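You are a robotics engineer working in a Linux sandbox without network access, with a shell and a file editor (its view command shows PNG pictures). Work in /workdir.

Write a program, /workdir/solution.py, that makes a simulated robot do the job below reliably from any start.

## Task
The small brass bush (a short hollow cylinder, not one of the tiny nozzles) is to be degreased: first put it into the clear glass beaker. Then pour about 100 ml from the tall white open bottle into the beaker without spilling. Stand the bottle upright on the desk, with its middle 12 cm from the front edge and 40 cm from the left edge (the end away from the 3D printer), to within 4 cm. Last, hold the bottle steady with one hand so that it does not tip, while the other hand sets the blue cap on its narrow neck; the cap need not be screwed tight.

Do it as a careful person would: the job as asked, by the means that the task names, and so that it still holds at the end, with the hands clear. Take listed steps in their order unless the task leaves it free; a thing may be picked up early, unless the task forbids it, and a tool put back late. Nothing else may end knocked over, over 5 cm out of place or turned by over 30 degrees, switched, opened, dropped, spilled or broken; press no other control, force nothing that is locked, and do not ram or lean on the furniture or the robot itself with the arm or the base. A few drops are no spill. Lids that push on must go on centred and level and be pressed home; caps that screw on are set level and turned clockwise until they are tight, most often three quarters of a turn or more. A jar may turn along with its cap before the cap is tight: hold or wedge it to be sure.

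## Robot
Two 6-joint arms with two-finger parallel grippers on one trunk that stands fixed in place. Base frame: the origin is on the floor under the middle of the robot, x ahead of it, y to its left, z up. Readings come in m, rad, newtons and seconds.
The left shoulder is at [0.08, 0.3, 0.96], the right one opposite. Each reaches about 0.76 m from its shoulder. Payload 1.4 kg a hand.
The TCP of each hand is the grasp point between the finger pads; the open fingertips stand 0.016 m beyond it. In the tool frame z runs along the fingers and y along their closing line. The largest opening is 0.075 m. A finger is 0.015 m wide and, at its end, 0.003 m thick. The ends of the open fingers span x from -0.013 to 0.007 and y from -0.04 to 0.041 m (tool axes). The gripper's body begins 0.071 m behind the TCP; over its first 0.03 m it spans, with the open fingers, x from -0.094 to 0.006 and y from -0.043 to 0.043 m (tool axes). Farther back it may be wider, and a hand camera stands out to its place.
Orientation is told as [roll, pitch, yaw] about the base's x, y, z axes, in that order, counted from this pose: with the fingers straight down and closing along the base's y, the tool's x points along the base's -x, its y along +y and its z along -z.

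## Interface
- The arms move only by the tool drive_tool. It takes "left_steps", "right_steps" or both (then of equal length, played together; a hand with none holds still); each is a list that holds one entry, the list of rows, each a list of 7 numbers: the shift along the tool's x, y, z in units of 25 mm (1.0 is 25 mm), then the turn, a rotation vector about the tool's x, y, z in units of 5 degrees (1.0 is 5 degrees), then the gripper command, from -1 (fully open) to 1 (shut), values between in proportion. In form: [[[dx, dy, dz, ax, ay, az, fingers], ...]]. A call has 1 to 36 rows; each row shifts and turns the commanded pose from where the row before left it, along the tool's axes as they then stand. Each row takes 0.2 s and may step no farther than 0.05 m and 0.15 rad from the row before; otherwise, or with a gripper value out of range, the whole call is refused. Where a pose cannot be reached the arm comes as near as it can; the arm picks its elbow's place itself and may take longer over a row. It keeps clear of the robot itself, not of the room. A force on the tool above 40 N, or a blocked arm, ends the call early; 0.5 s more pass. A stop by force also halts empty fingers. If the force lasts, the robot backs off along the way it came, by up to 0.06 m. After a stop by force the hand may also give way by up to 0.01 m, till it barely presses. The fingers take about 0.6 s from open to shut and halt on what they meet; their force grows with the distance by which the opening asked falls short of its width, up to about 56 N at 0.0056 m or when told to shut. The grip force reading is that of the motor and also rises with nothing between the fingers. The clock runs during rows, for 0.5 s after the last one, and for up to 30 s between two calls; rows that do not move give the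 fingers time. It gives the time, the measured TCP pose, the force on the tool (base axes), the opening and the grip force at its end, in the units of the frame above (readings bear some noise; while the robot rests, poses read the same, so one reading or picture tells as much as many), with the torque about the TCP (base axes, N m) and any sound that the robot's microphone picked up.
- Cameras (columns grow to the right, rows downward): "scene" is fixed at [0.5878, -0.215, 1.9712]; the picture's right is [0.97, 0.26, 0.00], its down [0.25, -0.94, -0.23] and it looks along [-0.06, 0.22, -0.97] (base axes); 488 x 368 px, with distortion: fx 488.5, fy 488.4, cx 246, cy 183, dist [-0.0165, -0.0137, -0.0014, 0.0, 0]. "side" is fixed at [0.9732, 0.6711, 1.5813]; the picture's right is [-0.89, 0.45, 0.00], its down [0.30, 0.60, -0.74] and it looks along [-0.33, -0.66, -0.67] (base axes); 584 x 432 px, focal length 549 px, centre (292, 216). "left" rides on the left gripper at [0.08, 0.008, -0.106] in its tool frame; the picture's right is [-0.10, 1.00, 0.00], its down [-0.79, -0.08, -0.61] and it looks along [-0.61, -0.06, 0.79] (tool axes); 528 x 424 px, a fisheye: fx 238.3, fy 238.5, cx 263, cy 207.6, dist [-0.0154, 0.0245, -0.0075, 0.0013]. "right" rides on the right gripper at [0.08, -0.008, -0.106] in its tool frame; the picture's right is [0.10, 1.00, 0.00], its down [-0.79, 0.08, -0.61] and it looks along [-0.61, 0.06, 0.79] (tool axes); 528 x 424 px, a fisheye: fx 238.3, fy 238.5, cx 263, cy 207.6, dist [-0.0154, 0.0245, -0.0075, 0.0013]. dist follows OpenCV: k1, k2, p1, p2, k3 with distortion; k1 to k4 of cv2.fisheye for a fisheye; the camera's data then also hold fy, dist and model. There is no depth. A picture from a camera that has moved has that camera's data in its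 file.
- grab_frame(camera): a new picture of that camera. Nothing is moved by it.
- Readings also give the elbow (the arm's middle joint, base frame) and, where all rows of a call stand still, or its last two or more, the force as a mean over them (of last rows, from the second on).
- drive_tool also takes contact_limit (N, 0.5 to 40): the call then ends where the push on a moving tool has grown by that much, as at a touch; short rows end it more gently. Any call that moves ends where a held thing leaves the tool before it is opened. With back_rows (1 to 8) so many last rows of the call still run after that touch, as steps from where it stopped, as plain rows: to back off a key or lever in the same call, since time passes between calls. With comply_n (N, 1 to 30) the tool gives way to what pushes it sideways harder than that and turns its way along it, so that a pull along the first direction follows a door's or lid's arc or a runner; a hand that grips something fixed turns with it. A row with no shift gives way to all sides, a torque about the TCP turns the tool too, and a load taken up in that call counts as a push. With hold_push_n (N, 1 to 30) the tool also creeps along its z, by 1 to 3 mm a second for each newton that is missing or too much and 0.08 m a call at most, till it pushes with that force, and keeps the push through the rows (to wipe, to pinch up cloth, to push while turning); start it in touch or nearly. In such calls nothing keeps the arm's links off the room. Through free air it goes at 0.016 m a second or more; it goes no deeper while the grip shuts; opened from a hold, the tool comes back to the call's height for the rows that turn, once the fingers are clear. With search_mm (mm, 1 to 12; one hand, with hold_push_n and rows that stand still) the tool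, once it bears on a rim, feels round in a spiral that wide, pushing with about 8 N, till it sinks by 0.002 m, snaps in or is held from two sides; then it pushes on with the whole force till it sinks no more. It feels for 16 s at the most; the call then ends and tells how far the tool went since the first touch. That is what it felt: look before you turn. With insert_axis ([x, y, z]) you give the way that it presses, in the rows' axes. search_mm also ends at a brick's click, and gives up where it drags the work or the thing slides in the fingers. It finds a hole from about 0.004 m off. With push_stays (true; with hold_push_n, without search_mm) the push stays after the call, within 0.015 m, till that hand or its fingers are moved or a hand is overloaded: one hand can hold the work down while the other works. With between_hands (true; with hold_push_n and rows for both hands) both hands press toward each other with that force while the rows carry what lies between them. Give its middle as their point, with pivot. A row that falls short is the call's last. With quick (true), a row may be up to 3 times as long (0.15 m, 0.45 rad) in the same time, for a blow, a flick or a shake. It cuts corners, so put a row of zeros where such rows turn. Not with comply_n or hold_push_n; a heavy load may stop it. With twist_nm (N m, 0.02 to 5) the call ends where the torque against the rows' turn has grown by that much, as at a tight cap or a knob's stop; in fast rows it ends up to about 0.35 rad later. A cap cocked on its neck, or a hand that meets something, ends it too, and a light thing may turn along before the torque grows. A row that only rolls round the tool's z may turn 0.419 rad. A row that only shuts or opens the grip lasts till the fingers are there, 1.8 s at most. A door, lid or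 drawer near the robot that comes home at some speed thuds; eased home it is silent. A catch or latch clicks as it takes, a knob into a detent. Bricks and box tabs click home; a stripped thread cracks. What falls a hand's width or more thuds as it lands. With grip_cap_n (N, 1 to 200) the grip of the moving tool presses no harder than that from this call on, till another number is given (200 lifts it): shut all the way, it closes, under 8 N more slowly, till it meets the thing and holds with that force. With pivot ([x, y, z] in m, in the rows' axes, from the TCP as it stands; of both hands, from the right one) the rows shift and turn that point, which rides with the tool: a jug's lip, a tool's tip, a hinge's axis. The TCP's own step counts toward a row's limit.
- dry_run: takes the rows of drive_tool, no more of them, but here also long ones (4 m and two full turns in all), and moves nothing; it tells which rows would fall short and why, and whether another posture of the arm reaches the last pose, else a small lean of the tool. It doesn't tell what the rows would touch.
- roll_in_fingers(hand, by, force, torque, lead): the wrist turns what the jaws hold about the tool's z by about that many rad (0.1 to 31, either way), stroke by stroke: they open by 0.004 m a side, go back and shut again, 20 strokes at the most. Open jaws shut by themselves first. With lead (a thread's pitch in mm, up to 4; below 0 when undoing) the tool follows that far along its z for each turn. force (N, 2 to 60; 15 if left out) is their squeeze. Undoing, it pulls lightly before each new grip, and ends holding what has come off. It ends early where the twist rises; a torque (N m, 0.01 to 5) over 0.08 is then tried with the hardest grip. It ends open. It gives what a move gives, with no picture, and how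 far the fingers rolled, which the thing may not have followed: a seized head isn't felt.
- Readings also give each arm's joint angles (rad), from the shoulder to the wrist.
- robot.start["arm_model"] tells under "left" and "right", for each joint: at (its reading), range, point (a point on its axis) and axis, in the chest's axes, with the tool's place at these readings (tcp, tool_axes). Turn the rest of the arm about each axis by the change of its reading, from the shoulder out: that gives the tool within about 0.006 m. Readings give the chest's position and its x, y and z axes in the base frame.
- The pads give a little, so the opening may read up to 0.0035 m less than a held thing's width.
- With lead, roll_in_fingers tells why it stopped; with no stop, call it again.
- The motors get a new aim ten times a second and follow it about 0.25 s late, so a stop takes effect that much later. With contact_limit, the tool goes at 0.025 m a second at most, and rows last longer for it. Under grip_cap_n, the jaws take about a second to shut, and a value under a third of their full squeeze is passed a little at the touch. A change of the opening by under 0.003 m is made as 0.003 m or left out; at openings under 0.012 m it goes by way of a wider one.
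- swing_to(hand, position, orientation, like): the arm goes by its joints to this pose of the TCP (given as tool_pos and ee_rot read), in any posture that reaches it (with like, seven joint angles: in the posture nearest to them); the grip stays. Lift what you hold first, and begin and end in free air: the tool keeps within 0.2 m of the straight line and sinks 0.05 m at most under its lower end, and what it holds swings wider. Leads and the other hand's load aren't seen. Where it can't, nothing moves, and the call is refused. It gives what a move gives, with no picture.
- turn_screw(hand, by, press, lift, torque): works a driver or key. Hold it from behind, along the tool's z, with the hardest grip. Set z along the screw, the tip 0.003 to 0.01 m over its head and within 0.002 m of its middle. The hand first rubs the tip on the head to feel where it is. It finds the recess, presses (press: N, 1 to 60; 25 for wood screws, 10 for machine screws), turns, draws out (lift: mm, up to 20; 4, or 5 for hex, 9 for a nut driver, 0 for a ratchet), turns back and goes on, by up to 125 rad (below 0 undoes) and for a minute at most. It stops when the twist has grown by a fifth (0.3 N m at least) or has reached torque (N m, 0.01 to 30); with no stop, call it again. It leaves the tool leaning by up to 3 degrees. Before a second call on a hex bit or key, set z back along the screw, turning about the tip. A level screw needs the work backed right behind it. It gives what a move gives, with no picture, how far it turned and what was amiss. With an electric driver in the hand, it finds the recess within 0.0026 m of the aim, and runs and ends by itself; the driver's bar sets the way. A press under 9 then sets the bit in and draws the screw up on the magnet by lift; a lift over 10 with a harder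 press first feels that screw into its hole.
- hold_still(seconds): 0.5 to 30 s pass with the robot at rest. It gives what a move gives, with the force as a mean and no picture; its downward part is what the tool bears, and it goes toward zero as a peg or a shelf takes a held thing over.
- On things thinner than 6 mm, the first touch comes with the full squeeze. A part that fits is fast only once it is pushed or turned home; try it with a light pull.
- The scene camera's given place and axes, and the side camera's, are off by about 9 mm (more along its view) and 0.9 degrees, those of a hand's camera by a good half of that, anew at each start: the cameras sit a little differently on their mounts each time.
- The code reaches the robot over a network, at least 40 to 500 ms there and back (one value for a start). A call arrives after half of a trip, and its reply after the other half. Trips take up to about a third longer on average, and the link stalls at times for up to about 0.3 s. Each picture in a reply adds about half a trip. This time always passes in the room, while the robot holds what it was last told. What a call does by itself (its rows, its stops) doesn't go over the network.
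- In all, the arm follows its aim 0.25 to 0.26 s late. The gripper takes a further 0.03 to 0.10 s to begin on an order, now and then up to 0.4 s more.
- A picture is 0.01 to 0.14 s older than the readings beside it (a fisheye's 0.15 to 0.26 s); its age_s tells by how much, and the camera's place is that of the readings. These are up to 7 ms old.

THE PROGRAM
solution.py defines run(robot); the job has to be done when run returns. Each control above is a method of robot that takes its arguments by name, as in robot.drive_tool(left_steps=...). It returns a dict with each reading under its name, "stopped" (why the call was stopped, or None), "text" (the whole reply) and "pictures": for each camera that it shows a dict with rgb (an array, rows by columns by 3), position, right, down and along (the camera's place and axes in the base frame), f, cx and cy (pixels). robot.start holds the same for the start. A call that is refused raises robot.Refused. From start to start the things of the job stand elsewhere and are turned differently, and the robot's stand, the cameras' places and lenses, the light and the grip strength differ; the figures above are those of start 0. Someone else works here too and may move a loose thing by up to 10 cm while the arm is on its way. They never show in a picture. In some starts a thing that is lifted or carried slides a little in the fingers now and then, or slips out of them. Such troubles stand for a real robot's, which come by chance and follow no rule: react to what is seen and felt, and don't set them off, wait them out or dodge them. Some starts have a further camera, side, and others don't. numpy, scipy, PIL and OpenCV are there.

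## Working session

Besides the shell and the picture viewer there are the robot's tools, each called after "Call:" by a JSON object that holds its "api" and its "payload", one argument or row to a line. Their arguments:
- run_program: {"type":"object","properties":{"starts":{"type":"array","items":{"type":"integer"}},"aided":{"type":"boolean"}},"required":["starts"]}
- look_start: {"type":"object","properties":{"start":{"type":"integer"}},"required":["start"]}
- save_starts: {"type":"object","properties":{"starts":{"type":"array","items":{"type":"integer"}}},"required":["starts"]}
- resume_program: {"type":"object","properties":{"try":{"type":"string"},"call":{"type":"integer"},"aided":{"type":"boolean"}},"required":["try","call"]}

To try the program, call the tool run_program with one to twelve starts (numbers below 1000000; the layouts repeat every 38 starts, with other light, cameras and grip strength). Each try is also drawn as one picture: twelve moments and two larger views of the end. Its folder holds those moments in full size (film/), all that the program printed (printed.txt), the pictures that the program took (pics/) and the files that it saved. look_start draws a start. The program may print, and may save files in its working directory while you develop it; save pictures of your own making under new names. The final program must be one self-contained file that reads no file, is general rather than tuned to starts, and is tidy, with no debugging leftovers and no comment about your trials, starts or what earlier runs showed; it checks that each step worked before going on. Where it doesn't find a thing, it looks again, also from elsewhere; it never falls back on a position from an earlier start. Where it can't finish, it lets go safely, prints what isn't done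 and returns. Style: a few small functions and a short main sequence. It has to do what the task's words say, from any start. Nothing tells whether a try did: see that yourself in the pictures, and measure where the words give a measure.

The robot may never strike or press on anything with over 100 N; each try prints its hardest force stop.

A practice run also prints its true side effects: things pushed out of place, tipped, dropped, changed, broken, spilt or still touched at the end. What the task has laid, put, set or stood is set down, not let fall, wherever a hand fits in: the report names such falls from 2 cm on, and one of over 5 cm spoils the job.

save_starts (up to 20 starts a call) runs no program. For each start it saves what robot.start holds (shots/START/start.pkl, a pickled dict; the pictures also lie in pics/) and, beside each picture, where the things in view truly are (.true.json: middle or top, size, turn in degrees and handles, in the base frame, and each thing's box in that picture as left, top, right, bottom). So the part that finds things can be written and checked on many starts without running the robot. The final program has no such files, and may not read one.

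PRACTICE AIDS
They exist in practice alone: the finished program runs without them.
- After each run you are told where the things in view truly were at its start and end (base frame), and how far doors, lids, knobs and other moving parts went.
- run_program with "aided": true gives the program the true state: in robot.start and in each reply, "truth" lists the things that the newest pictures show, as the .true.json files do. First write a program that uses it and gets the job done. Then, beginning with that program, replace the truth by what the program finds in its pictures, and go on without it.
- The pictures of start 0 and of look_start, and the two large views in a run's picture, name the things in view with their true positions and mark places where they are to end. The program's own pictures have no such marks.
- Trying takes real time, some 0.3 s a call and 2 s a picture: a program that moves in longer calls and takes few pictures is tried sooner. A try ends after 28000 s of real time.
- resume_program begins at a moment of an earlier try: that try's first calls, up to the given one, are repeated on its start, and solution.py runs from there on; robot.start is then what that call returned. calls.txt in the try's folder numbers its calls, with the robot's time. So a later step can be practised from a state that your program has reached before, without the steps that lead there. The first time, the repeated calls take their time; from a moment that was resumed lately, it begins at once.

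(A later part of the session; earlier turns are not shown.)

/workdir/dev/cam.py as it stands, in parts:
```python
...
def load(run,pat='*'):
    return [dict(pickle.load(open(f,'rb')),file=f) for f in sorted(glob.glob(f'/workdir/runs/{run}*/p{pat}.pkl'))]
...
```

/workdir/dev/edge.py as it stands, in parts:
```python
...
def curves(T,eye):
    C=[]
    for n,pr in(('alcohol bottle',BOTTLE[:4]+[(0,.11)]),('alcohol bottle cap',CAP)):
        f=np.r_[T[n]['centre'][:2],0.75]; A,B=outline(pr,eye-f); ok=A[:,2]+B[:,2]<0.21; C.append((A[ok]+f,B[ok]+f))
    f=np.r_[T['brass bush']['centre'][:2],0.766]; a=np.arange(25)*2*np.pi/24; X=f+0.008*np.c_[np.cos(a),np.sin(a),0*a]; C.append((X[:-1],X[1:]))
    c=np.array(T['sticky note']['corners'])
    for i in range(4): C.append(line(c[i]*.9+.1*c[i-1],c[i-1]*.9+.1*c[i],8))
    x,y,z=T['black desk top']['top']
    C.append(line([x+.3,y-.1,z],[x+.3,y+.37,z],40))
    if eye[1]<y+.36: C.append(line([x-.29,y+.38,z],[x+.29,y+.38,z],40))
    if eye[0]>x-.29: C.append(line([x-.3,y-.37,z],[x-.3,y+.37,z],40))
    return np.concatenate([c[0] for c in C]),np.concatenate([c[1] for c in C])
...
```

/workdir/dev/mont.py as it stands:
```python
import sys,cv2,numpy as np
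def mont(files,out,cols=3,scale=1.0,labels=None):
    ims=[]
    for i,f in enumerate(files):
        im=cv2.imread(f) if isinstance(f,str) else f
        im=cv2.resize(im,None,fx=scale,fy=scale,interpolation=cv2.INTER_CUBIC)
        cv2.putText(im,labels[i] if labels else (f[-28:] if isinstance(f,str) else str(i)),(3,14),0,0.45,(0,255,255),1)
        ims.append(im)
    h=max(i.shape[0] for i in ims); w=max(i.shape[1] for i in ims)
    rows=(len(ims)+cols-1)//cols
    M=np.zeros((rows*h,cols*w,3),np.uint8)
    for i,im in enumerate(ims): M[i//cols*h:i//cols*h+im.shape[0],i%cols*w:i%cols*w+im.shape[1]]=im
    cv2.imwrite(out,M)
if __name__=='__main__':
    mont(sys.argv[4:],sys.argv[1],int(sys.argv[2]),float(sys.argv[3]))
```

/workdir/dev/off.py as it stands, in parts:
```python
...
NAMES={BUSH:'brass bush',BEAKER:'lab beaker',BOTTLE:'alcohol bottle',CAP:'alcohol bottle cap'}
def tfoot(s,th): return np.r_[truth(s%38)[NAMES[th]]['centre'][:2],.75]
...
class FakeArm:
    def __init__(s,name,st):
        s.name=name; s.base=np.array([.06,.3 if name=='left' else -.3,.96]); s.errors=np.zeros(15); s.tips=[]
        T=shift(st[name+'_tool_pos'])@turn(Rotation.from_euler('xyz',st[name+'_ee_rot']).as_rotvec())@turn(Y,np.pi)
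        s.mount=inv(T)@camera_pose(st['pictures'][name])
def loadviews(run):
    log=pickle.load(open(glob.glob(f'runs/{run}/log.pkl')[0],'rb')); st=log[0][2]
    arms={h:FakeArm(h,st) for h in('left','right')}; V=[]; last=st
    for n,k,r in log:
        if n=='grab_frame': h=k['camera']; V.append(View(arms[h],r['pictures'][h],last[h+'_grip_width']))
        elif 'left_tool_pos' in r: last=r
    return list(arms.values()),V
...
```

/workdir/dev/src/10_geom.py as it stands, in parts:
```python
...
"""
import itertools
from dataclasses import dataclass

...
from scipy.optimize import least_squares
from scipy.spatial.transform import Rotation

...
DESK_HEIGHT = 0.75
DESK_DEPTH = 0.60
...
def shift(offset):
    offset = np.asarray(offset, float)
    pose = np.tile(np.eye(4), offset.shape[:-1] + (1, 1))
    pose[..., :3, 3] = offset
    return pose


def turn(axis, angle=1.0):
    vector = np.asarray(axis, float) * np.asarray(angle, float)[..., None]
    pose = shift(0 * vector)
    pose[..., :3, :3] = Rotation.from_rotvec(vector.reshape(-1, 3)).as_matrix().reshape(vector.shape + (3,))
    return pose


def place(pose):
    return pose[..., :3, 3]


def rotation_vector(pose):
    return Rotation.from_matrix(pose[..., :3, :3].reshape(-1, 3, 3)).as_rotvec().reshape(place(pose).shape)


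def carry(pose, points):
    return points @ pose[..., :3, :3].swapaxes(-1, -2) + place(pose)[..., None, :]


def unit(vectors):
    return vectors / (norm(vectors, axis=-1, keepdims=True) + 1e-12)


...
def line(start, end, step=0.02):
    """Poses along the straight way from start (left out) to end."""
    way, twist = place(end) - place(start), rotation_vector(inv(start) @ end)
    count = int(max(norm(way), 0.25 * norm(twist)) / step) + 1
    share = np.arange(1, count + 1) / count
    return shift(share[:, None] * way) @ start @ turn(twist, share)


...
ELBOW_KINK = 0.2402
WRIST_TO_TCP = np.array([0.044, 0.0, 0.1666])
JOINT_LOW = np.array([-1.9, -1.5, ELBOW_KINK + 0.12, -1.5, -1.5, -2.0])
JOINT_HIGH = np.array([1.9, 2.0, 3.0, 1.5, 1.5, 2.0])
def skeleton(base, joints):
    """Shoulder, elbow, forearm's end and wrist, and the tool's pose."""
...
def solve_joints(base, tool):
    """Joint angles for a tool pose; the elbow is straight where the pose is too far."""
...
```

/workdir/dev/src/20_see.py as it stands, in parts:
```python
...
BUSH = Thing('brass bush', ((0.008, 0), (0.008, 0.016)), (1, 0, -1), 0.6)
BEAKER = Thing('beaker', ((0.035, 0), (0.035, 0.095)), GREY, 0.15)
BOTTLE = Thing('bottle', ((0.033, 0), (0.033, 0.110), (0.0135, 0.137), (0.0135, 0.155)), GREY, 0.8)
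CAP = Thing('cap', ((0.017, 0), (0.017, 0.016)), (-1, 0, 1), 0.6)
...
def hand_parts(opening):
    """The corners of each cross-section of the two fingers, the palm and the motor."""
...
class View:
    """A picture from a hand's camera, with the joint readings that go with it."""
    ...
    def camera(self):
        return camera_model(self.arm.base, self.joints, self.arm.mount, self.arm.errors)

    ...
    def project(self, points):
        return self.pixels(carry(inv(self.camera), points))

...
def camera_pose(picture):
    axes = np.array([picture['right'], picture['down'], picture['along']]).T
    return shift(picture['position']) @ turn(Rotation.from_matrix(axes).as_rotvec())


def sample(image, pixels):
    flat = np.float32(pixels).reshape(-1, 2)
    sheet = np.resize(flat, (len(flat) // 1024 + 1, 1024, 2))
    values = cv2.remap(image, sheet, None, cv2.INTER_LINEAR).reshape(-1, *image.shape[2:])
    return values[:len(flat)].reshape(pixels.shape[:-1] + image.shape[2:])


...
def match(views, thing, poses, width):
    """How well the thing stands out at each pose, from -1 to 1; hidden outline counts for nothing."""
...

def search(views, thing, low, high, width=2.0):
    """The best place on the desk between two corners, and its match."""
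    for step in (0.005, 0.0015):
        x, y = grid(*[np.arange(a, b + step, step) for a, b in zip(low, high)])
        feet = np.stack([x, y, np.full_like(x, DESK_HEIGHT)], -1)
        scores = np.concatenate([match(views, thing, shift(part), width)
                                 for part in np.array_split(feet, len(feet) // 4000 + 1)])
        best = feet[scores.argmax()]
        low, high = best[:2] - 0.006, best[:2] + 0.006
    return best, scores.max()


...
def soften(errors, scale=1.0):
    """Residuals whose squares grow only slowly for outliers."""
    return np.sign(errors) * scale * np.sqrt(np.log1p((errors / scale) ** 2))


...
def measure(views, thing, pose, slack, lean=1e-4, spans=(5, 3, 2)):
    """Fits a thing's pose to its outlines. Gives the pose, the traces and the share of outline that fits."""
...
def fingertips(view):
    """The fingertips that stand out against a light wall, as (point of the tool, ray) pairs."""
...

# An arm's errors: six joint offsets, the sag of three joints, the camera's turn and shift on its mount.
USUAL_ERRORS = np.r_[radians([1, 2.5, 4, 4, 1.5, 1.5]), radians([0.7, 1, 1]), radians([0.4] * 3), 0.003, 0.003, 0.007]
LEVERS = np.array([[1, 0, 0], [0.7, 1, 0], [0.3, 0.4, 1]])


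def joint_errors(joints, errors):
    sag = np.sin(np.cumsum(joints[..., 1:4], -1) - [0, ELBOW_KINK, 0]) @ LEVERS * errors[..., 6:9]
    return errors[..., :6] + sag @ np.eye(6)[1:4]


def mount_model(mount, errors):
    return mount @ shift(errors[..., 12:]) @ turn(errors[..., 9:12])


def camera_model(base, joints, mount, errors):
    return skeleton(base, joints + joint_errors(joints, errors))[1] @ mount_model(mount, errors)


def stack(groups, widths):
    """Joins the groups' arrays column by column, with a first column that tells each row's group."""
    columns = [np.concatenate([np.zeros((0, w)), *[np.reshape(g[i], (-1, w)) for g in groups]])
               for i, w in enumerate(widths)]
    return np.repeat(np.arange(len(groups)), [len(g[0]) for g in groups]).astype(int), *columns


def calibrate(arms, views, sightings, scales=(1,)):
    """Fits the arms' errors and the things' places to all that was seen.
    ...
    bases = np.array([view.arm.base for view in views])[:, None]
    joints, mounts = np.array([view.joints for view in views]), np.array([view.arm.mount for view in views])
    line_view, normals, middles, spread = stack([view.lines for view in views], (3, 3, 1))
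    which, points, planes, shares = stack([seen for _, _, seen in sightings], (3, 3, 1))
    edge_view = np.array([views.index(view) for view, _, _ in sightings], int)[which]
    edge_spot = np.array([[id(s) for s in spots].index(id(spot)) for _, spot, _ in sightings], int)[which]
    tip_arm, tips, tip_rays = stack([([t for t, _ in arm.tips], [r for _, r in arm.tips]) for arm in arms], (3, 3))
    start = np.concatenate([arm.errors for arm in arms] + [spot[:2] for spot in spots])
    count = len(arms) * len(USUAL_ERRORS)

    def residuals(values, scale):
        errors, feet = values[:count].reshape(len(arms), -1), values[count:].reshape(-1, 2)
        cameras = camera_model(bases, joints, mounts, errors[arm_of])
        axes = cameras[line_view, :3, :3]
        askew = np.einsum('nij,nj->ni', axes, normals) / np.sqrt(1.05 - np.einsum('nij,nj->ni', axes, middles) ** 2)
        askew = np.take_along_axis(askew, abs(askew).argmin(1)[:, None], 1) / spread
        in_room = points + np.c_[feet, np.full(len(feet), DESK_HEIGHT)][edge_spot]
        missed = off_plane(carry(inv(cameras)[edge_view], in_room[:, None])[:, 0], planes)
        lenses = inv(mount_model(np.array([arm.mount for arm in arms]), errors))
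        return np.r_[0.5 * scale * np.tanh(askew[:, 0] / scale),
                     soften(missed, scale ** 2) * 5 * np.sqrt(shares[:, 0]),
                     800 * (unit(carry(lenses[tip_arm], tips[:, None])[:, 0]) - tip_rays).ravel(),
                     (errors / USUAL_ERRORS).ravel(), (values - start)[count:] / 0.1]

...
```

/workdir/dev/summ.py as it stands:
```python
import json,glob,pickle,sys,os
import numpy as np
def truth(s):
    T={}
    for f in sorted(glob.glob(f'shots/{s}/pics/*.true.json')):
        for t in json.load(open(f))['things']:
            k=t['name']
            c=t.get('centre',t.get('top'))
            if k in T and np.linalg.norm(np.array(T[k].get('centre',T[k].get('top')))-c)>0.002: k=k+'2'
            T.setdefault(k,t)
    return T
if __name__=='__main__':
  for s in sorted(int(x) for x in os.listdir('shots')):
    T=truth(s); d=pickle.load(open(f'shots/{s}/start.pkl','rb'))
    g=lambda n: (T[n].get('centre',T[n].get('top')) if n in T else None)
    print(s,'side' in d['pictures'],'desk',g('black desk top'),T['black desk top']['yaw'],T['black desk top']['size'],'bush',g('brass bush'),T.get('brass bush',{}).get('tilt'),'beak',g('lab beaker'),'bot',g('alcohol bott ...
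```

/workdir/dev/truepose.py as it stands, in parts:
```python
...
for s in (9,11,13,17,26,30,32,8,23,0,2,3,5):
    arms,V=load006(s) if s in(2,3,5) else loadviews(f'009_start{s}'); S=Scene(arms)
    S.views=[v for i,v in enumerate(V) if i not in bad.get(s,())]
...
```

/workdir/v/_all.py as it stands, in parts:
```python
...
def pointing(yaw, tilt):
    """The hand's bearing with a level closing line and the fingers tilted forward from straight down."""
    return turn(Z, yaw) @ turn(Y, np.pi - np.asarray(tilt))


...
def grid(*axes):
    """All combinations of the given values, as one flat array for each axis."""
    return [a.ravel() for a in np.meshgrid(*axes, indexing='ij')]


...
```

View /workdir/v/a.png

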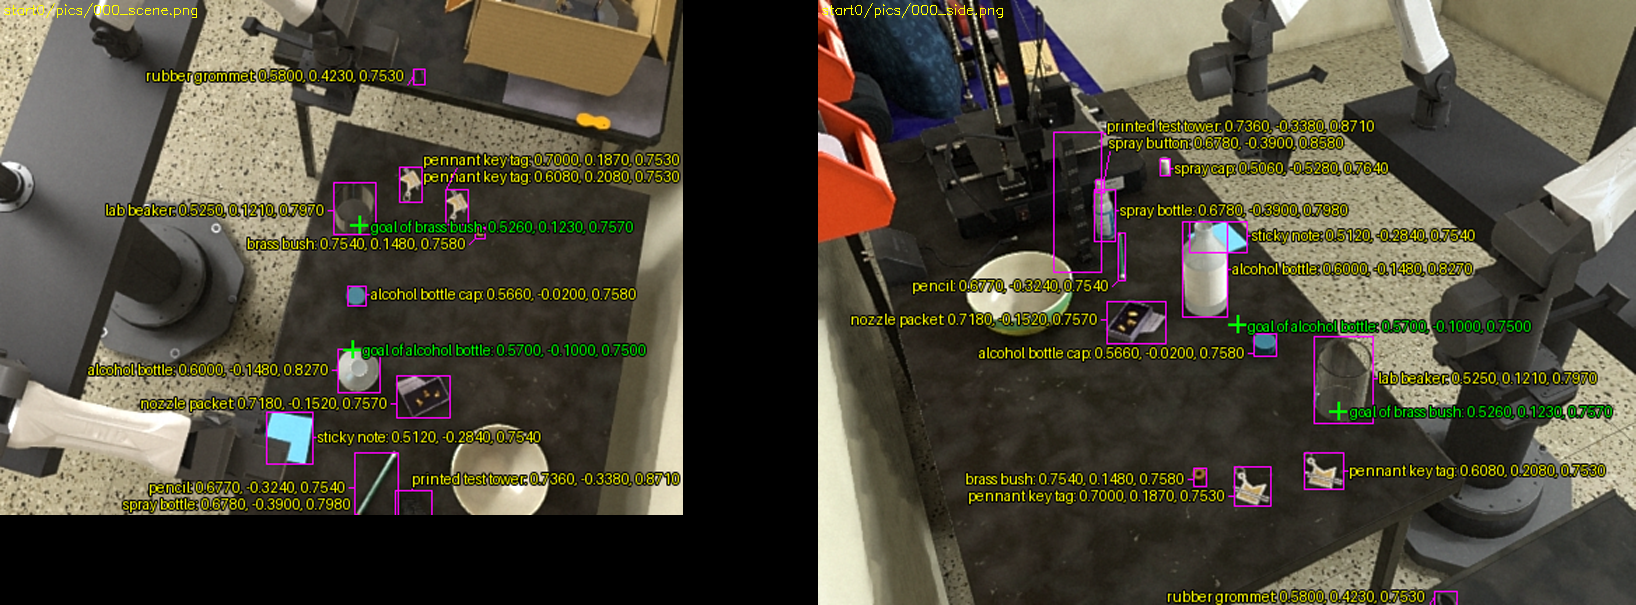

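```bash
cd /workdir; python3 - <<'E'
import re
p='dev/src/10_geom.py'; s=open(p).read()
s=s.replace("from scipy.spatial.transform import Rotation","from scipy.spatial import cKDTree\nfrom scipy.spatial.transform import Rotation")
s=s.replace("ELBOW_KINK + 0.12","ELBOW_KINK + 0.15").replace("import itertools\n","")
open(p,'w').write(s)
p='dev/src/20_see.py'; s=open(p).read()
a=s.index("# An arm's errors"); b=s.index("LEVERS =")
s=s[:a]+"""# An arm's errors: six joint offsets, the sag of three joints, the camera's turn and shift
# on its mount, the shoulder's shift.
USUAL_ERRORS = np.r_[radians([1.5, 3, 4, 4, 2.5, 4, 0.7, 1, 1, 0.5, 0.5, 0.5]), 0.003, 0.003, 0.007, 0.006, 0.006, 0.005]
"""+s[b:]
s=s.replace("shift(errors[..., 12:])","shift(errors[..., 12:15])")
s=s.replace('''def camera_model(base, joints, mount, errors):
    return skeleton(base, joints + joint_errors(joints, errors))[1] @ mount_model(mount, errors)
''','''def arm_model(base, joints, errors):
    return skeleton(base + errors[..., None, 15:], joints + joint_errors(joints, errors))
''')
s=s.replace("return camera_model(self.arm.base, self.joints, self.arm.mount, self.arm.errors)","return arm_model(self.arm.base, self.joints, self.arm.errors)[1] @ mount_model(self.arm.mount, self.arm.errors)")
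s=s.replace("        cameras = camera_model(bases, joints, mounts, errors[arm_of])\n","        tools = arm_model(bases, joints, errors[arm_of])[1]\n        cameras = tools @ mount_model(mounts, errors[arm_of])\n")
s=s.replace("    count = len(arms) * len(USUAL_ERRORS)\n","    count = len(arms) * len(USUAL_ERRORS)\n    as_read = place(skeleton(bases, joints)[1])\n")
s=s.replace("800 * (unit(carry(lenses[tip_arm], tips[:, None])[:, 0]) - tip_rays).ravel(),","soften(800 * (unit(carry(lenses[tip_arm], tips[:, None])[:, 0]) - tip_rays), 3 * scale).ravel(),\n                     (place(tools) - as_read).ravel() / (0.008 * np.sqrt(len(views))),")
s=s.replace('''def search(views, thing, low, high, width=2.0):
    """The best place on the desk between two corners, and its match."""''','''def search(views, thing, low, high, width=2.0, taken=()):
    """The best place on the desk between two corners and off the taken (spot, radius) pairs, and its match."""''')
s=s.replace("        best = feet[scores.argmax()]\n","        for spot, radius in taken:\n            scores[norm(feet - spot, axis=-1) < radius + thing.radius - 0.005] = -1\n        best = feet[scores.argmax()]\n")
open(p,'w').write(s)
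E
cat > dev/src/25_arm.py <<'E'


# ---------------------------------------------------------------- arms

FULL_OPENING = 0.075


class Arm:
    """One arm. Joint angles are as read; poses are true ones, by the calibration so far."""

    def __init__(self, robot, name):
        self.robot, self.name = robot, name
        self.side = 1 if name == 'left' else -1
        self.base = np.array([0.06, 0.3 * self.side, 0.96])
        self.errors, self.tips = np.zeros(len(USUAL_ERRORS)), []
        self.note(robot.start)
        self.mount = inv(skeleton(self.base, self.joints)[1]) @ camera_pose(robot.start['pictures'][name])
        self.aim, self.grip = self.joints, -1.0
        self.load, self.hold = None, None       # the held thing and its pose in the tool's frame

    def note(self, reply):
        bearing = Rotation.from_euler('xyz', reply[f'{self.name}_ee_rot']).as_rotvec()
        self.joints = solve_joints(self.base, shift(reply[f'{self.name}_tool_pos']) @ turn(bearing) @ turn(Y, np.pi))
        self.opening, self.time = reply[f'{self.name}_grip_width'], reply['time']

    @property
    def pose(self):
        return arm_model(self.base, self.joints, self.errors)[1]

    def joints_for(self, poses):
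        joints = solve_joints(self.base + self.errors[15:], poses)
        return joints - joint_errors(joints, self.errors)

    def room(self, poses):
        """How far each pose is within reach, in rad of the joint nearest to its limit."""
        joints = self.joints_for(poses)
        slack = np.minimum(joints - JOINT_LOW, JOINT_HIGH - joints).min(-1)
        return slack - 100 * norm(place(arm_model(self.base, joints, self.errors)[1] - poses), axis=-1).round(3)

    def paced(self, way, speed):
        """One set of joint angles for each row along a way, which starts and ends gently."""
        way = np.concatenate([np.linspace(a, b, 8) for a, b in zip(way, way[1:])])
        tools, steps = skeleton(self.base, way)[1], abs(np.diff(way, axis=0))
        moves = inv(tools[:-1]) @ tools[1:]
        effort = np.max([steps.max(1) / 0.1, steps[:, 2] / (0.15 * np.maximum(way[1:, 2] - ELBOW_KINK, 0.2)),
                         norm(place(moves), axis=1) / 0.035, norm(rotation_vector(moves), axis=1) / 0.12], 0)
        effort = np.r_[0, np.cumsum(effort / speed + 1e-9)]
        index = np.arange(int(effort[-1]) + 1)
        if len(index) > 2:
            index = np.arange(len(index) + 2)
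        pace = np.minimum(np.minimum(index + 1, len(index) - index), 3)
        return np.stack([np.interp(np.cumsum(pace) / pace.sum() * effort[-1], effort, q) for q in way.T], -1)

    def drive(self, aims, **options):
        """Commands these joint angles, one set a row. Tells whether all rows ran."""
        for first in range(0, len(aims), 36):
            tools = skeleton(self.base, np.vstack([self.aim, aims[first:first + 36]]))[1]
            moves = inv(tools[:-1]) @ tools[1:]
            rows = np.c_[place(moves) / 0.025, rotation_vector(moves) / radians(5), np.full(len(moves), self.grip)]
            reply = self.robot.drive_tool(**{f'{self.name}_steps': [rows.tolist()]}, **options)
            self.note(reply)
            self.aim = aims[first:first + 36][-1]
            if reply['stopped'] or norm(place(tools[-1] - skeleton(self.base, self.joints)[1])) > 0.045:
                self.aim = self.joints
                return False
        return True

    def follow(self, way, speed=1.0, **options):
        """Goes through these joint angles. The command leads them by what the soft joints have trailed."""
        lead = np.clip(self.aim - self.joints, -0.07, 0.07)
        way = np.clip(np.reshape(way, (-1, 6)) + lead, JOINT_LOW - 0.04, JOINT_HIGH + 0.04)
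        return self.drive(self.paced(np.vstack([self.aim, way]), speed), **options)

    def settle(self, pose, within=0.002, tries=5):
        """Corrects the command until the hand is at the pose."""
        for _ in range(tries):
            if norm(place(self.pose - pose)) < within and norm(rotation_vector(inv(pose) @ self.pose)) < 10 * within:
                break
            self.follow(self.joints_for(pose))

    def glide(self, pose, stride=1.0, speed=0.5):
        """Goes straight to the pose, aiming anew after each stride. Tells whether nothing stopped it."""
        return all(self.follow(self.joints_for(line(self.pose, goal)), speed) for goal in line(self.pose, pose, stride))

    def rest(self, rows=1, **options):
        return self.drive(np.tile(self.aim, (rows, 1)), **options)

    def open(self, width=FULL_OPENING):
        self.grip = max(1 - 2 * width / FULL_OPENING, -1.0)
        self.load = None
        self.rest(2)

    def squeeze(self, force):
        self.grip = 1.0
        self.rest(5, grip_cap_n=force)

    def look(self, rows=1):
        if rows:
            self.rest(rows)
        return View(self, self.robot.grab_frame(camera=self.name)['pictures'][self.name], self.opening)
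E
cat > dev/src/28_plan.py <<'E'


# ---------------------------------------------------------------- clearance

def box(low, high):
    """A block: its middle, its half sizes, and a radius that is added round its plan."""
    return [*np.add(low, high) / 2, *np.subtract(high, low) / 2, 0]


def post(x, y, radius, height):
    return [x, y, height / 2, 0, 0, height / 2, radius]


TRUNK = box((-0.4, -0.45, 0), (0.17, 0.45, 0.94))
# The workplace, from the desk's front left corner.
FURNISHINGS = np.array([
    box((0.05, 0.09, -0.7), (0.7, 1, 0.17)),         # next desk
    box((0.68, -2, -0.7), (1, 1, 2)),                # wall
    box((0.47, -2, 0.41), (1, 1, 2)),                # bins on the wall
    box((0, -2, 0), (0.7, -0.76, 0.7)),              # printer
    box((0.2, -0.72, 0), (0.32, -0.61, 0.25)),       # test tower and spray bottle
    post(0.412, -0.553, 0.085, 0.075),               # bowl
    post(0.268, -0.452, 0.045, 0.015)])              # nozzle packet


def block_distance(points, block):
    x, y, up = np.moveaxis(abs(points - np.float32(block[:3])) - np.float32(block[3:6]), -1, 0)
    flat = np.hypot(x.clip(0), y.clip(0)) + np.maximum(x, y).clip(None, 0) - np.float32(block[6])
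    return np.hypot(flat.clip(0), up.clip(0)) + np.maximum(flat, up).clip(None, 0)


def between(a, b, spacing):
    """Evenly spread blends of two arrays of points, ends included."""
    return np.linspace(a, b, int(norm(a - b, axis=-1).max() / spacing) + 2)


def hand_points(opening):
    """Points on the hand, in the tool's frame."""
    points = []
    for part in hand_parts(opening):
        for a, b in zip(part, part[1:]):
            sheet = between(a, b, 0.035)
            sheet = between(sheet[..., [0, 3], :], sheet[..., [1, 2], :], 0.025)
            points.append(between(sheet[..., 0, :], sheet[..., 1, :], 0.032).reshape(-1, 3))
    return np.unique(np.concatenate(points).round(5), axis=0)


def thing_points(thing):
    rings = np.concatenate([between(np.array(a), np.array(b), 0.03)[:-1] for a, b in zip(thing.profile, thing.profile[1:])]
                           + [[thing.profile[-1]]])
    return carry(turn(Z, np.arange(8) * np.pi / 4), rings[:, :1] * X + rings[:, 1:] * Z).reshape(-1, 3)


def arm_balls(arm, joints, opening, load=None, hold=None):
    """Balls that cover the arm from its elbow on, and its load: middles, radii, and which may touch the desk."""
    bones, tool = arm_model(arm.base, joints, arm.errors)
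    unturned = arm_model(arm.base, joints * [1, 1, 1, 1, 0, 0], arm.errors)[1]
    links = np.concatenate([np.linspace(bones[..., 1, :], bones[..., 2, :], 6, axis=-2), bones[..., 3:, :],
                            carry(unturned, np.array([[-0.105, 0, -0.175]]))], -2)
    camera = place(arm.mount) + np.outer([0.005, -0.025, -0.055], X) - 0.005 * Z
    hand = hand_points(opening)
    held = np.zeros((0, 3)) if load is None else carry(hold, thing_points(load))
    middles = np.concatenate([links, carry(tool, np.concatenate([camera, hand, held]))], -2)
    radii = np.repeat([0.04, 0.013, 0], [links.shape[-2], 3, len(hand) + len(held)])
    return np.float32(middles), radii, np.r_[np.zeros(links.shape[-2] + 3, bool), hand[:, 2] > -0.025, np.ones(len(held), bool)]


def ball_distance(points, middles, radii):
    return np.min([cKDTree(middles[radii == radius]).query(points, distance_upper_bound=0.09 + radius)[0] - radius
                   for radius in set(radii)], 0)
E
cat > dev/src/30_scene.py <<'E'


# ---------------------------------------------------------------- the desk

WORK_AREA = np.array([[0.15, -0.36], [0.9, 0.36]])


def edge_contrast(views, axis, level, span, outward):
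    """How clearly the dark desk ends along each of the lines at which coordinate axis has a level."""
    points = np.zeros((len(level), 40, 3)) + DESK_HEIGHT * Z
    points[..., axis], points[..., 1 - axis] = level[:, None], np.linspace(*span, 40)
    total, seen = 0, 0
    for view in views:
        inner, outer = (view.project(points + side * outward * np.eye(3)[axis]) for side in (-0.006, 0.006))
        above = (level - place(view.camera)[axis]) * outward > 0
        weight = sample(view.free, inner) * sample(view.free, outer) * above[:, None]
        shade = view.logs.mean(-1)
        total = total + (weight * np.clip(sample(shade, outer) - sample(shade, inner), -0.5, 0.5)).sum(-1)
        seen = seen + weight.sum(-1)
    return 2 * total / (seen + 20)


def find_corner(views):
    """The desk's front left corner."""
    fronts = np.arange(0.05, 0.6, 0.002)
    depthwise = (edge_contrast(views, 0, fronts, (-0.15, 0.2), -1)
                 + edge_contrast(views, 0, fronts + DESK_DEPTH, (-0.05, 0.2), 1))
    front = fronts[depthwise.argmax()]
    lefts = np.arange(0.1, 0.55, 0.002)
    sideways = edge_contrast(views, 1, lefts, (front + 0.05, front + DESK_DEPTH - 0.05), 1)
    if min(depthwise.max(), sideways.max()) < 0.3:
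        return None
    return np.array([front, lefts[(sideways > 0.5 * sideways.max()).argmax()] + 0.005, DESK_HEIGHT])


class Scene:
    """Where the things stand, and the views that tell so."""

    def __init__(self, arms):
        self.arms, self.views, self.sightings = arms, [], []
        self.spots, self.corner = {}, None

    def refit(self, scales=(1,)):
        calibrate(self.arms, self.views, self.sightings, scales)

    def sight(self, view, thing, spot, slack=0.004):
        """Enters the thing's outline in this view as evidence, if it shows well at that spot."""
        pose, (seen,), share = measure([view], thing, shift(spot), slack)
        if share > 0.4:
            self.sightings.append((view, spot, seen))
        return place(pose) if share > 0.4 else None

    def first_fit(self):
        """Calibrates from scratch by the two things that a single picture shows for sure."""
        self.sightings = []
        self.refit((8, 4, 2, 1))
        for thing in (CAP, BOTTLE):
            finds = []
            for view in self.views:
                foot, score = search([view], thing, *WORK_AREA, width=3.5)
                pose, (seen,), share = measure([view], thing, shift(foot), 0.02, spans=(8, 5, 3, 2))
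                if score > 0.5 and share > 0.5:
                    finds.append((view, place(pose), seen))
            if finds:
                spot = np.median([foot for _, foot, _ in finds], axis=0) * [1, 1, 0] + DESK_HEIGHT * Z
                self.sightings += [(view, spot, seen) for view, foot, seen in finds if norm(foot - spot) < 0.07]
        self.refit((4, 2, 1))

    def study(self):
        """Finds the desk and the things in all views so far. Tells whether none is missing."""
        self.first_fit()
        self.corner = find_corner(self.views)
        if self.corner is None:
            return False
        self.spots, self.sightings = {}, []
        for thing in (BOTTLE, CAP, BUSH, BEAKER):
            spot, score = search(self.views, thing, *self.desk_area(), taken=self.taken(thing))
            print(thing.name, round(score, 2), end=' ')
            if score > 0.35:
                self.spots[thing] = spot
                for view in self.views:
                    self.sight(view, thing, spot)
        self.refit()
        return len(self.spots) == 4

    def desk_area(self):
        return self.corner[:2] + [0, -0.66], self.corner[:2] + [DESK_DEPTH, 0]

    def taken(self, but):
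        return [(spot, thing.radius) for thing, spot in self.spots.items() if thing is not but]
E
sed -i 's/s.errors=np.zeros(15)/s.errors=np.zeros(18)/' dev/off.py
cat > dev/t.py <<'E'
from off import *
bad={9:(2,3),32:(2,),8:(2,15),17:(2,),26:(15,)}
for s in map(int,sys.argv[1:]):
    arms,V=loadviews(f'009_start{s}'); S=Scene(arms)
    S.views=[v for i,v in enumerate(V) if i not in bad.get(s,())]
    for v in S.views:
        if v.camera[2,2]>-.3: v.arm.tips+=fingertips(v)
    t=time.time(); print(s,end=' '); S.study()
    top=np.array(truth(s)['black desk top']['top'])+[-.3,.38,0]
    print('t%.0f'%(time.time()-t),'corner',(S.corner-top)[:2]*1e3,*[th.name[-4:]+str((sp-tfoot(s,th))[:2]*1e3) for th,sp in S.spots.items()])
    lefts=top[1]+np.arange(-.06,.14,.008); print('    ',(10*edge_contrast(S.views,1,lefts,(top[0]+.05,top[0]+.55),1)).round().astype(int))
    pickle.dump((arms,V,S),open(f'v/S{s}.pkl','wb'))
E
python3 dev/t.py 9 11 13 17 26 > v/o1.txt & python3 dev/t.py 30 32 8 23 0 > v/o2.txt; wait; cat v/o1.txt v/o2.txt
```

```text
9 bottle 0.93 cap 1.0 brass bush 0.83 beaker 0.82 t21 corner [  4.0  -3.0] ttle[ 14.8  -2.5] cap[ 12.8   0.2] bush[ 14.4   0.4] aker[ 13.8   2.7]
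     [ 0  0  0  0  0  0  1  5  3 -1 -1 -1 -2 -3 -5 -5 -2 -1  0  6  8  6  4  1 -1]
11 bottle 0.86 cap 0.96 brass bush 0.81 beaker 0.82 t19 corner [ 10.0  -9.0] ttle[  6.4  -7.1] cap[  6.2  -5.5] bush[  5.7  -2.8] aker[  8.9  -5.4]
     [ 0  0  0 -1 -1  0  5  7  1 -1 -1 -1 -1 -3 -5 -5 -3  0  2  7  8  6  3  0 -1]
13 bottle 0.72 cap 1.0 brass bush 0.9 beaker 0.82 t16 corner [ -8.0  91.0] ttle[ -3.4  -2.8] cap[ -3.7  -1.2] bush[ -1.3  -0.6] aker[ -2.4   1.9]
     [ 0  0  0  0  0  0  1  4  2 -1 -2 -2 -3 -5 -5 -3 -1 -1  0  6  9  7  5  2 -1]
17 bottle 0.7 cap 0.99 brass bush 0.84 beaker 0.86 t15 corner [ -4.0  91.0] ttle[  2.6   0.8] cap[  2.7   1.1] bush[  4.9   2.6] aker[  5.5   1.5]
     [ 0  0  0  0  0  0  0  3  2 -1  0  0 -3 -5 -6 -2 -1 -1 -1  3  8  8  7  4  1]
26 bottle 0.81 cap 0.97 brass bush 0.83 beaker 0.7 t20 corner [-16.0   1.0] ttle[-10.2  -1.9] cap[-10.3   0.6] bush[ -6.9   0.6] aker[-10.2   0.8]
     [ 0  0  0  0  0  0  0  5  3 -1 -2 -1 -1 -5 -5 -2 -2 -2 -1  5  8  7  6  2  0]
30 bottle 0.88 cap 1.0 brass bush 0.95 beaker 0.54 t19 corner [  4.0  93.0] ttle[ 10.9  -1.8] cap[ 10.8  -0.8] bush[ 14.0  -0.5] aker[ 15.0  -0.2]
     [ 0  0  0  0  0  0  1  4  2 -1 -2 -2 -2 -5 -5 -3 -2 -1  0  7  9  6  5  2  0]
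32 bottle 0.96 cap 1.0 brass bush 0.9 beaker 0.82 t21 corner [-20.0   1.0] ttle[-13.4  -2.2] cap[-14.3   0.1] bush[-11.0   0.9] aker[-11.7   1.2]
     [ 0  0  0  0  0  0  0  6  5 -1 -1 -1 -2 -2 -4 -4 -4 -2 -1  3  7  6  5  1 -1]
8 bottle 0.94 cap 0.99 brass bush 0.83 beaker 0.76 t21 corner [-12.0  -3.0] ttle[-11.7  -6.4] cap[-13.6  -4.1] bush[ -8.7  -3.4] aker[ -9.3  -3.2]
     [ 0  0  0  0  0  0  0  7  5  0 -1 -1 -1 -2 -4 -3 -3 -3 -1  4  7  5  5  1 -1]
23 bottle 0.88 cap 0.54 brass bush 0.97 beaker 0.76 t17 corner [  2.0  -3.0] ttle[  8.7  -3.7] cap[  8.5  -3.3] bush[ 10.4  -2.6] aker[ 11.4  -5.3]
     [ 0  0  0  0  0  0  3  6  1 -1 -1 -2 -2 -4 -4 -4 -3 -1  1  7  7  5  3  0 -1]
0 bottle 0.88 cap 0.99 brass bush 0.94 beaker 0.83 t16 corner [-14.0   1.0] ttle[ -6.0   1.3] cap[ -7.1   2.9] bush[ -4.4   4.9] aker[ -5.5   6.5]
     [ 0  0  0  0  0  0  0  3  5  1 -1 -1 -2 -2 -4 -4 -5 -3 -1  1  7  7  5  3  0]
```

```bash
cd /workdir; python3 - <<'E'
p='dev/src/30_scene.py'; s=open(p).read()
s=s.replace("lefts[(sideways > 0.5 * sideways.max()).argmax()] + 0.005","lefts[(sideways > 0.2).argmax()] + 0.006")
s+='''
    def space(self, arm, skip=(), other=None):
        """What the arm must keep clear of; other stands in for the other arm's balls."""
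        if self.corner is None:
            blocks = [box((0.15, -1, 0), (1, 1, 0.9))]
        else:
            blocks = [*FURNISHINGS + np.r_[self.corner, np.zeros(4)]]
        for thing, spot in self.spots.items():
            if thing not in skip:
                blocks += [post(*spot[:2], radius, height, spot[2]) for radius, height in thing.profile[1::2]]
        partner = self.partner(arm)
        return Space(arm, [TRUNK] + blocks, other or arm_balls(partner, partner.joints, partner.hand))

    def partner(self, arm):
        return self.arms[1 - self.arms.index(arm)]
'''
open(p,'w').write(s)
p='dev/src/28_plan.py'; s=open(p).read()
s=s.replace('''def post(x, y, radius, height):
    return [x, y, height / 2, 0, 0, height / 2, radius]''','''def post(x, y, radius, height, foot=0.0):
    return [x, y, foot + height / 2, 0, 0, height / 2, radius]''')
s=s.replace("def arm_balls(arm, joints, opening, load=None, hold=None):","def arm_balls(arm, joints, hand):")
a=s.index("    hand = hand_points(opening)"); b=s.index("def ball_distance")
s=s[:a]+'''    own = hand_points(hand.opening)
    held = np.zeros((0, 3)) if hand.load is None else carry(hand.hold, thing_points(hand.load))
    middles = np.concatenate([links, carry(tool, np.concatenate([camera, own, held]))], -2)
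    counts = [links.shape[-2], len(camera), len(own), len(held)]
    low = np.r_[np.zeros(sum(counts[:2]), bool), own[:, 2] > -0.025, np.ones(len(held), bool)]
    return np.float32(middles), np.repeat([0.04, 0.013, 0, 0], counts), low


class Space:
    """What one arm has to keep clear of: the desk, some blocks and the other arm."""

    def __init__(self, arm, blocks, other):
        self.arm, self.blocks = arm, blocks
        middles, radii, _ = other
        self.trees = {radius: cKDTree(middles[..., radii == radius, :].reshape(-1, 3)) for radius in set(radii)}

    def gaps(self, joints, hand, landing=False):
        """The least gap at each set of joint angles. In landing, fingertips and load may near the desk."""
        middles, radii, low = arm_balls(self.arm, joints, hand)
        gaps = middles[..., 2] - DESK_HEIGHT + landing * low
        for block in self.blocks:
            gaps = np.minimum(gaps, block_distance(middles, block))
        for radius, tree in self.trees.items():
            gaps = np.minimum(gaps, tree.query(middles, distance_upper_bound=0.09 + radius)[0] - radius - 0.015)
        return (gaps - radii).min(-1)

    def margins(self, ways, hand):
        """For each row of poses, the least gap or room in the joints; 0.02 and more count as plenty."""
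        margins = np.minimum(0.1 * self.arm.room(ways).min(-1) + 0.003, 0.02)
        for part in np.array_split(np.flatnonzero(margins > 0), len(ways) // 100 + 1):
            if len(part):
                gaps = self.gaps(self.arm.joints_for(ways[part]), hand, landing=True)
                margins[part] = np.minimum(margins[part], gaps.min(-1))
        return margins

    def route(self, goal, hand):
        """Joint angles of a short way to the goal with clearance, by two random via points; or None."""
        arm, chance = self.arm, np.random.default_rng(0)
        ends = np.array([arm.joints, arm.joints_for(goal)])
        end_poses = arm_model(arm.base, ends, arm.errors)[1]
        end_gaps = self.gaps(ends, hand)
        offsets, spread = np.zeros((1, 2, 5)), np.array([0.08, 0.08, 0.08, 0.3, 0.2])
        for attempt in range(7):
            vias = shift(offsets[..., :3] + place(end_poses)) @ turn(Z, offsets[..., 3]) @ shift(-place(end_poses)) @ end_poses
            vias = np.clip(arm.joints_for(vias @ turn(Y, offsets[..., 4])), JOINT_LOW, JOINT_HIGH)
            knots = np.stack(np.broadcast_arrays(ends[0], vias[:, 0], vias[:, 1], ends[1]), 1)
            ways = np.concatenate([np.linspace(knots[:, i], knots[:, i + 1], n, axis=1) for i, n in enumerate((8, 18, 8))], 1)
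            track = place(arm_model(arm.base, ways, arm.errors)[1])
            wanted = (end_gaps + 0.4 * norm(track[:, :, None] - place(end_poses), axis=-1)).min(-1).clip(None, 0.03)
            lack = (wanted - self.gaps(ways, hand)).max(1).clip(0.002)
            length = (norm(np.diff(track, axis=1), axis=-1) + 0.1 * abs(np.diff(ways, axis=1)).max(-1)).sum(1)
            best = np.argmin(length + 40 * lack)
            if lack[best] < 0.004 and attempt != 1:
                break
            guess = offsets[best] if attempt else np.array([-0.02, 0, 0.06, 0, 0])
            offsets = np.r_[offsets[best, None], guess + spread * 0.8 ** attempt * chance.normal(size=(50, 2, 5))]
        return knots[best, 1:] if lack[best] < 0.02 else None
'''
open(p,'w').write(s)
p='dev/src/25_arm.py'; s=open(p).read()
s=s.replace('''FULL_OPENING = 0.075

''','''FULL_OPENING = 0.075


@dataclass
class Hand:
    """How wide a hand is open, what it holds, and that thing's pose in the tool's frame."""
    opening: float = FULL_OPENING
    load: Thing = None
    hold: np.ndarray = None

''')
s=s.replace('''    def joints_for(self, poses):''','''    @property
    def hand(self):
        return Hand(self.opening, self.load, self.hold)

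    def azimuth(self, spot):
        return np.arctan2(spot[1] - self.base[1], spot[0] - self.base[0])

    def joints_for(self, poses):''')
s=s.replace('''        slack = np.minimum(joints - JOINT_LOW, JOINT_HIGH - joints).min(-1)
        return slack - 100 * norm(place(arm_model(self.base, joints, self.errors)[1] - poses), axis=-1).round(3)
''','''        true_bend = solve_joints(self.base + self.errors[15:], poses)[..., 2] - ELBOW_KINK
        return np.where(true_bend > 0, np.minimum(joints - JOINT_LOW, JOINT_HIGH - joints).min(-1), -1)
''')
open(p,'w').write(s)
E
cat > dev/feas.py <<'E'
from off import *
class FR:
    def __init__(s,n): s.start=pickle.load(open(f'shots/{n}/start.pkl','rb'))
def park(arm): return shift([.27,.33*arm.side,1.03])@pointing(0,radians(12))
def fake(n):
    r=FR(n); arms=[Arm(r,h) for h in('left','right')]; S=Scene(arms)
    for a in arms: a.joints=a.joints_for(park(a))
    S.corner=np.array(truth(n)['black desk top']['top'])+[-.3,.38,0]; S.spots={t:tfoot(n,t) for t in NAMES}
    return S,arms
E
cat > dev/t.py <<'E'
from feas import *
PAD=np.array([-.003,0,.009])
def pinch(yaw,tilt,clear):
    return shift(Z*(clear+.009*np.sin(tilt)+.007*np.cos(tilt))[:,None])@pointing(yaw,tilt)@shift(-PAD)
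for n in range(38):
    S,arms=fake(n); out=[]; t=time.time()
    for a in arms:
        sp=S.spots[BUSH]; yaw,tilt,back=grid(radians(np.arange(-80,81,10)),radians([0,10,20,30,35,40,45,48,51,54,57,60,63]),[0,.03])
        G=shift(sp)@pinch(yaw+a.azimuth(sp),tilt,.006); up=.06*Z+back[:,None]*unit(a.base-sp)
        m=S.space(a,[BUSH]).margins(np.stack([G,shift(up/2)@G,shift(up)@G],1),Hand(.04)); i=(m-.001*abs(yaw)-.002*abs(tilt-.5)).argmax()
        out.append('%s r%.3f m%5.1f yaw%4.0f t%3.0f b%.2f'%(a.name[0],norm((sp-a.base)[:2]),max(m[i]*1e3,-99),np.degrees(yaw[i]),np.degrees(tilt[i]),back[i]))
    print(n,*out,'%.1fs'%(time.time()-t),sep=' | ')
E
python3 dev/t.py
```

```text
0 | l r0.710 m  3.7 yaw   0 t 54 b0.03 | r r0.826 m-97.0 yaw   0 t 30 b0.00 | 0.0s
1 | l r0.631 m 20.0 yaw   0 t 35 b0.03 | r r0.757 m-97.0 yaw   0 t 30 b0.00 | 0.1s
2 | l r0.695 m 12.0 yaw   0 t 51 b0.00 | r r0.721 m -4.0 yaw   0 t 57 b0.03 | 0.1s
3 | l r0.674 m 20.0 yaw   0 t 45 b0.03 | r r0.826 m-97.0 yaw   0 t 30 b0.00 | 0.1s
4 | l r0.661 m 20.0 yaw -10 t 45 b0.00 | r r0.784 m-97.0 yaw   0 t 30 b0.00 | 0.1s
5 | l r0.698 m -0.9 yaw -30 t 57 b0.03 | r r0.643 m  3.7 yaw  20 t 40 b0.00 | 0.2s
6 | l r0.686 m 18.0 yaw -10 t 48 b0.03 | r r0.779 m-97.0 yaw   0 t 30 b0.00 | 0.1s
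7 | l r0.658 m 20.0 yaw   0 t 45 b0.00 | r r0.688 m 11.8 yaw   0 t 51 b0.00 | 0.2s
8 | l r0.761 m-97.0 yaw   0 t 30 b0.00 | r r0.689 m 16.9 yaw   0 t 48 b0.03 | 0.1s
9 | l r0.692 m  9.1 yaw -10 t 51 b0.00 | r r0.746 m-97.0 yaw   0 t 30 b0.00 | 0.1s
10 | l r0.656 m -2.2 yaw -10 t 40 b0.00 | r r0.688 m  4.6 yaw  20 t 51 b0.00 | 0.1s
11 | l r0.615 m 20.0 yaw   0 t 30 b0.03 | r r0.700 m 12.4 yaw   0 t 51 b0.03 | 0.2s
12 | l r0.653 m 20.0 yaw   0 t 40 b0.03 | r r0.793 m-97.0 yaw   0 t 30 b0.00 | 0.1s
13 | l r0.723 m-12.0 yaw   0 t 60 b0.00 | r r0.765 m-97.0 yaw   0 t 30 b0.00 | 0.0s
14 | l r0.529 m 20.0 yaw -70 t 45 b0.00 | r r0.640 m -5.6 yaw -50 t 57 b0.00 | 0.4s
15 | l r0.701 m 10.5 yaw   0 t 51 b0.03 | r r0.873 m-97.0 yaw   0 t 30 b0.00 | 0.0s
16 | l r0.736 m-19.5 yaw   0 t 63 b0.00 | r r0.710 m  4.3 yaw   0 t 54 b0.00 | 0.0s
17 | l r0.712 m  2.7 yaw   0 t 54 b0.03 | r r0.879 m-97.0 yaw   0 t 30 b0.00 | 0.0s
18 | l r0.656 m  9.4 yaw -40 t 51 b0.00 | r r0.739 m-97.0 yaw   0 t 30 b0.00 | 0.1s
19 | l r0.615 m 20.0 yaw  30 t 40 b0.00 | r r0.580 m 20.0 yaw   0 t 30 b0.00 | 0.3s
20 | l r0.642 m 19.4 yaw -40 t 48 b0.00 | r r0.623 m 20.0 yaw -20 t 35 b0.00 | 0.2s
21 | l r0.731 m-18.4 yaw   0 t 63 b0.00 | r r0.660 m 20.0 yaw   0 t 45 b0.00 | 0.1s
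22 | l r0.533 m 20.0 yaw   0 t 30 b0.00 | r r0.668 m  8.5 yaw  10 t 45 b0.00 | 0.2s
23 | l r0.648 m 20.0 yaw -10 t 40 b0.00 | r r0.729 m-14.3 yaw   0 t 60 b0.00 | 0.1s
24 | l r0.656 m 20.0 yaw   0 t 40 b0.03 | r r0.685 m -0.4 yaw -30 t 54 b0.00 | 0.1s
25 | l r0.721 m -2.0 yaw   0 t 57 b0.00 | r r0.854 m-97.0 yaw   0 t 30 b0.00 | 0.0s
26 | l r0.683 m 19.1 yaw   0 t 48 b0.00 | r r0.781 m-97.0 yaw   0 t 30 b0.00 | 0.0s
27 | l r0.670 m 20.0 yaw   0 t 45 b0.00 | r r0.758 m-97.0 yaw   0 t 30 b0.00 | 0.1s
28 | l r0.607 m 19.4 yaw -10 t 30 b0.00 | r r0.766 m-97.0 yaw   0 t 30 b0.00 | 0.1s
29 | l r0.607 m 19.9 yaw -30 t 35 b0.00 | r r0.662 m -3.5 yaw -10 t 40 b0.03 | 0.3s
30 | l r0.719 m -0.4 yaw  20 t 60 b0.03 | r r0.805 m-97.0 yaw   0 t 30 b0.00 | 0.0s
31 | l r0.663 m 20.0 yaw   0 t 45 b0.00 | r r0.673 m 20.0 yaw   0 t 45 b0.03 | 0.1s
32 | l r0.701 m 10.4 yaw   0 t 51 b0.03 | r r0.796 m-97.0 yaw   0 t 30 b0.00 | 0.0s
33 | l r0.700 m 12.1 yaw   0 t 51 b0.03 | r r0.807 m-97.0 yaw   0 t 30 b0.00 | 0.0s
34 | l r0.712 m  3.1 yaw   0 t 54 b0.03 | r r0.812 m-97.0 yaw   0 t 30 b0.00 | 0.0s
35 | l r0.693 m -1.2 yaw   0 t 48 b0.03 | r r0.726 m-14.9 yaw   0 t 60 b0.00 | 0.1s
36 | l r0.583 m 20.0 yaw   0 t 30 b0.00 | r r0.674 m 20.0 yaw -20 t 48 b0.03 | 0.3s
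37 | l r0.703 m  3.8 yaw   0 t 54 b0.00 | r r0.746 m-97.0 yaw   0 t 30 b0.00 | 0.0s
```

```bash
cd /workdir; python3 - <<'E'
import pickle
st=pickle.load(open('shots/0/start.pkl','rb'))
for h in('left','right'):
    m=st['arm_model'][h]
    print(m if not isinstance(m,dict) else {k:v for k,v in m.items()})
E
python3 - <<'E'
import cv2
im=cv2.imread('/workdir/shots/0/pics/000_side.png') if __import__('os').path.exists('/workdir/shots/0/pics/000_side.png') else None
import glob; print(glob.glob('/workdir/shots/0/*'),glob.glob('/workdir/shots/0/pics/*')[:4])
E
```

```text
{'at': [0.00471, 0.46635, 0.0, 1.62752, 1.04353, 1.57813, -0.00367], 'range': [[-2.58309, 3.01942], [-1.53589, 2.05949], [0.0, 0.0], [0.03491, 3.05433], [-1.53589, 1.53589], [0.03491, 3.10669], [-2.05949, 2.05949]], 'point': [[0.06, 0.3, -0.0409], [0.08, 0.2999, 0.0], [0.08, 0.2999, 0.0], [0.1987, 0.2993, 0.2358], [0.4409, 0.2982, 0.1654], [0.4807, 0.298, 0.0915], [0.4414, 0.2985, 0.0561]], 'axis': [[0.0, 0.0, -1.0], [0.0047, 1.0, 0.0], [0.0, 0.0, 0.0], [0.0047, 1.0, 0.0], [0.0047, 1.0, 0.0], [1.0, -0.0047, 0.0041], [-0.0041, -0.0073, 1.0]], 'slides': [False, False, False, False, False, False, False], 'tcp': [0.3979, 0.2998, -0.0751], 'tool_axes': [[-1.0, 0.0084, -0.0041], [0.0084, 0.9999, 0.0073], [0.0041, 0.0073, -1.0]]}
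{'at': [0.00576, 0.46757, 0.0, 1.62734, 1.04336, 1.57813, -0.00471], 'range': [[-2.58309, 3.01942], [-1.53589, 2.05949], [0.0, 0.0], [0.03491, 3.05433], [-1.53589, 1.53589], [0.03491, 3.10669], [-2.05949, 2.05949]], 'point': [[0.06, -0.3, -0.0409], [0.08, -0.2999, 0.0], [0.08, -0.2999, 0.0], [0.199, -0.2992, 0.2357], [0.4411, -0.2978, 0.165], [0.4809, -0.2976, 0.0911], [0.4415, -0.2981, 0.0557]], 'axis': [[0.0, 0.0, 1.0], [-0.0058, 1.0, 0.0], [0.0, 0.0, 0.0], [-0.0058, 1.0, 0.0], [-0.0058, 1.0, 0.0], [-1.0, -0.0058, -0.0032], [0.0032, -0.0073, -1.0]], 'slides': [False, False, False, False, False, False, False], 'tcp': [0.3979, -0.2995, -0.0755], 'tool_axes': [[-0.9999, -0.0104, -0.0031], [-0.0104, 0.9999, -0.0073], [0.0032, -0.0073, -1.0]]}
['/workdir/shots/0/start.pkl', '/workdir/shots/0/pics'] ['/workdir/shots/0/pics/000_scene.png', '/workdir/shots/0/pics/000_left.json', '/workdir/shots/0/pics/000_left.png', '/workdir/shots/0/pics/000_side.true.json']
```

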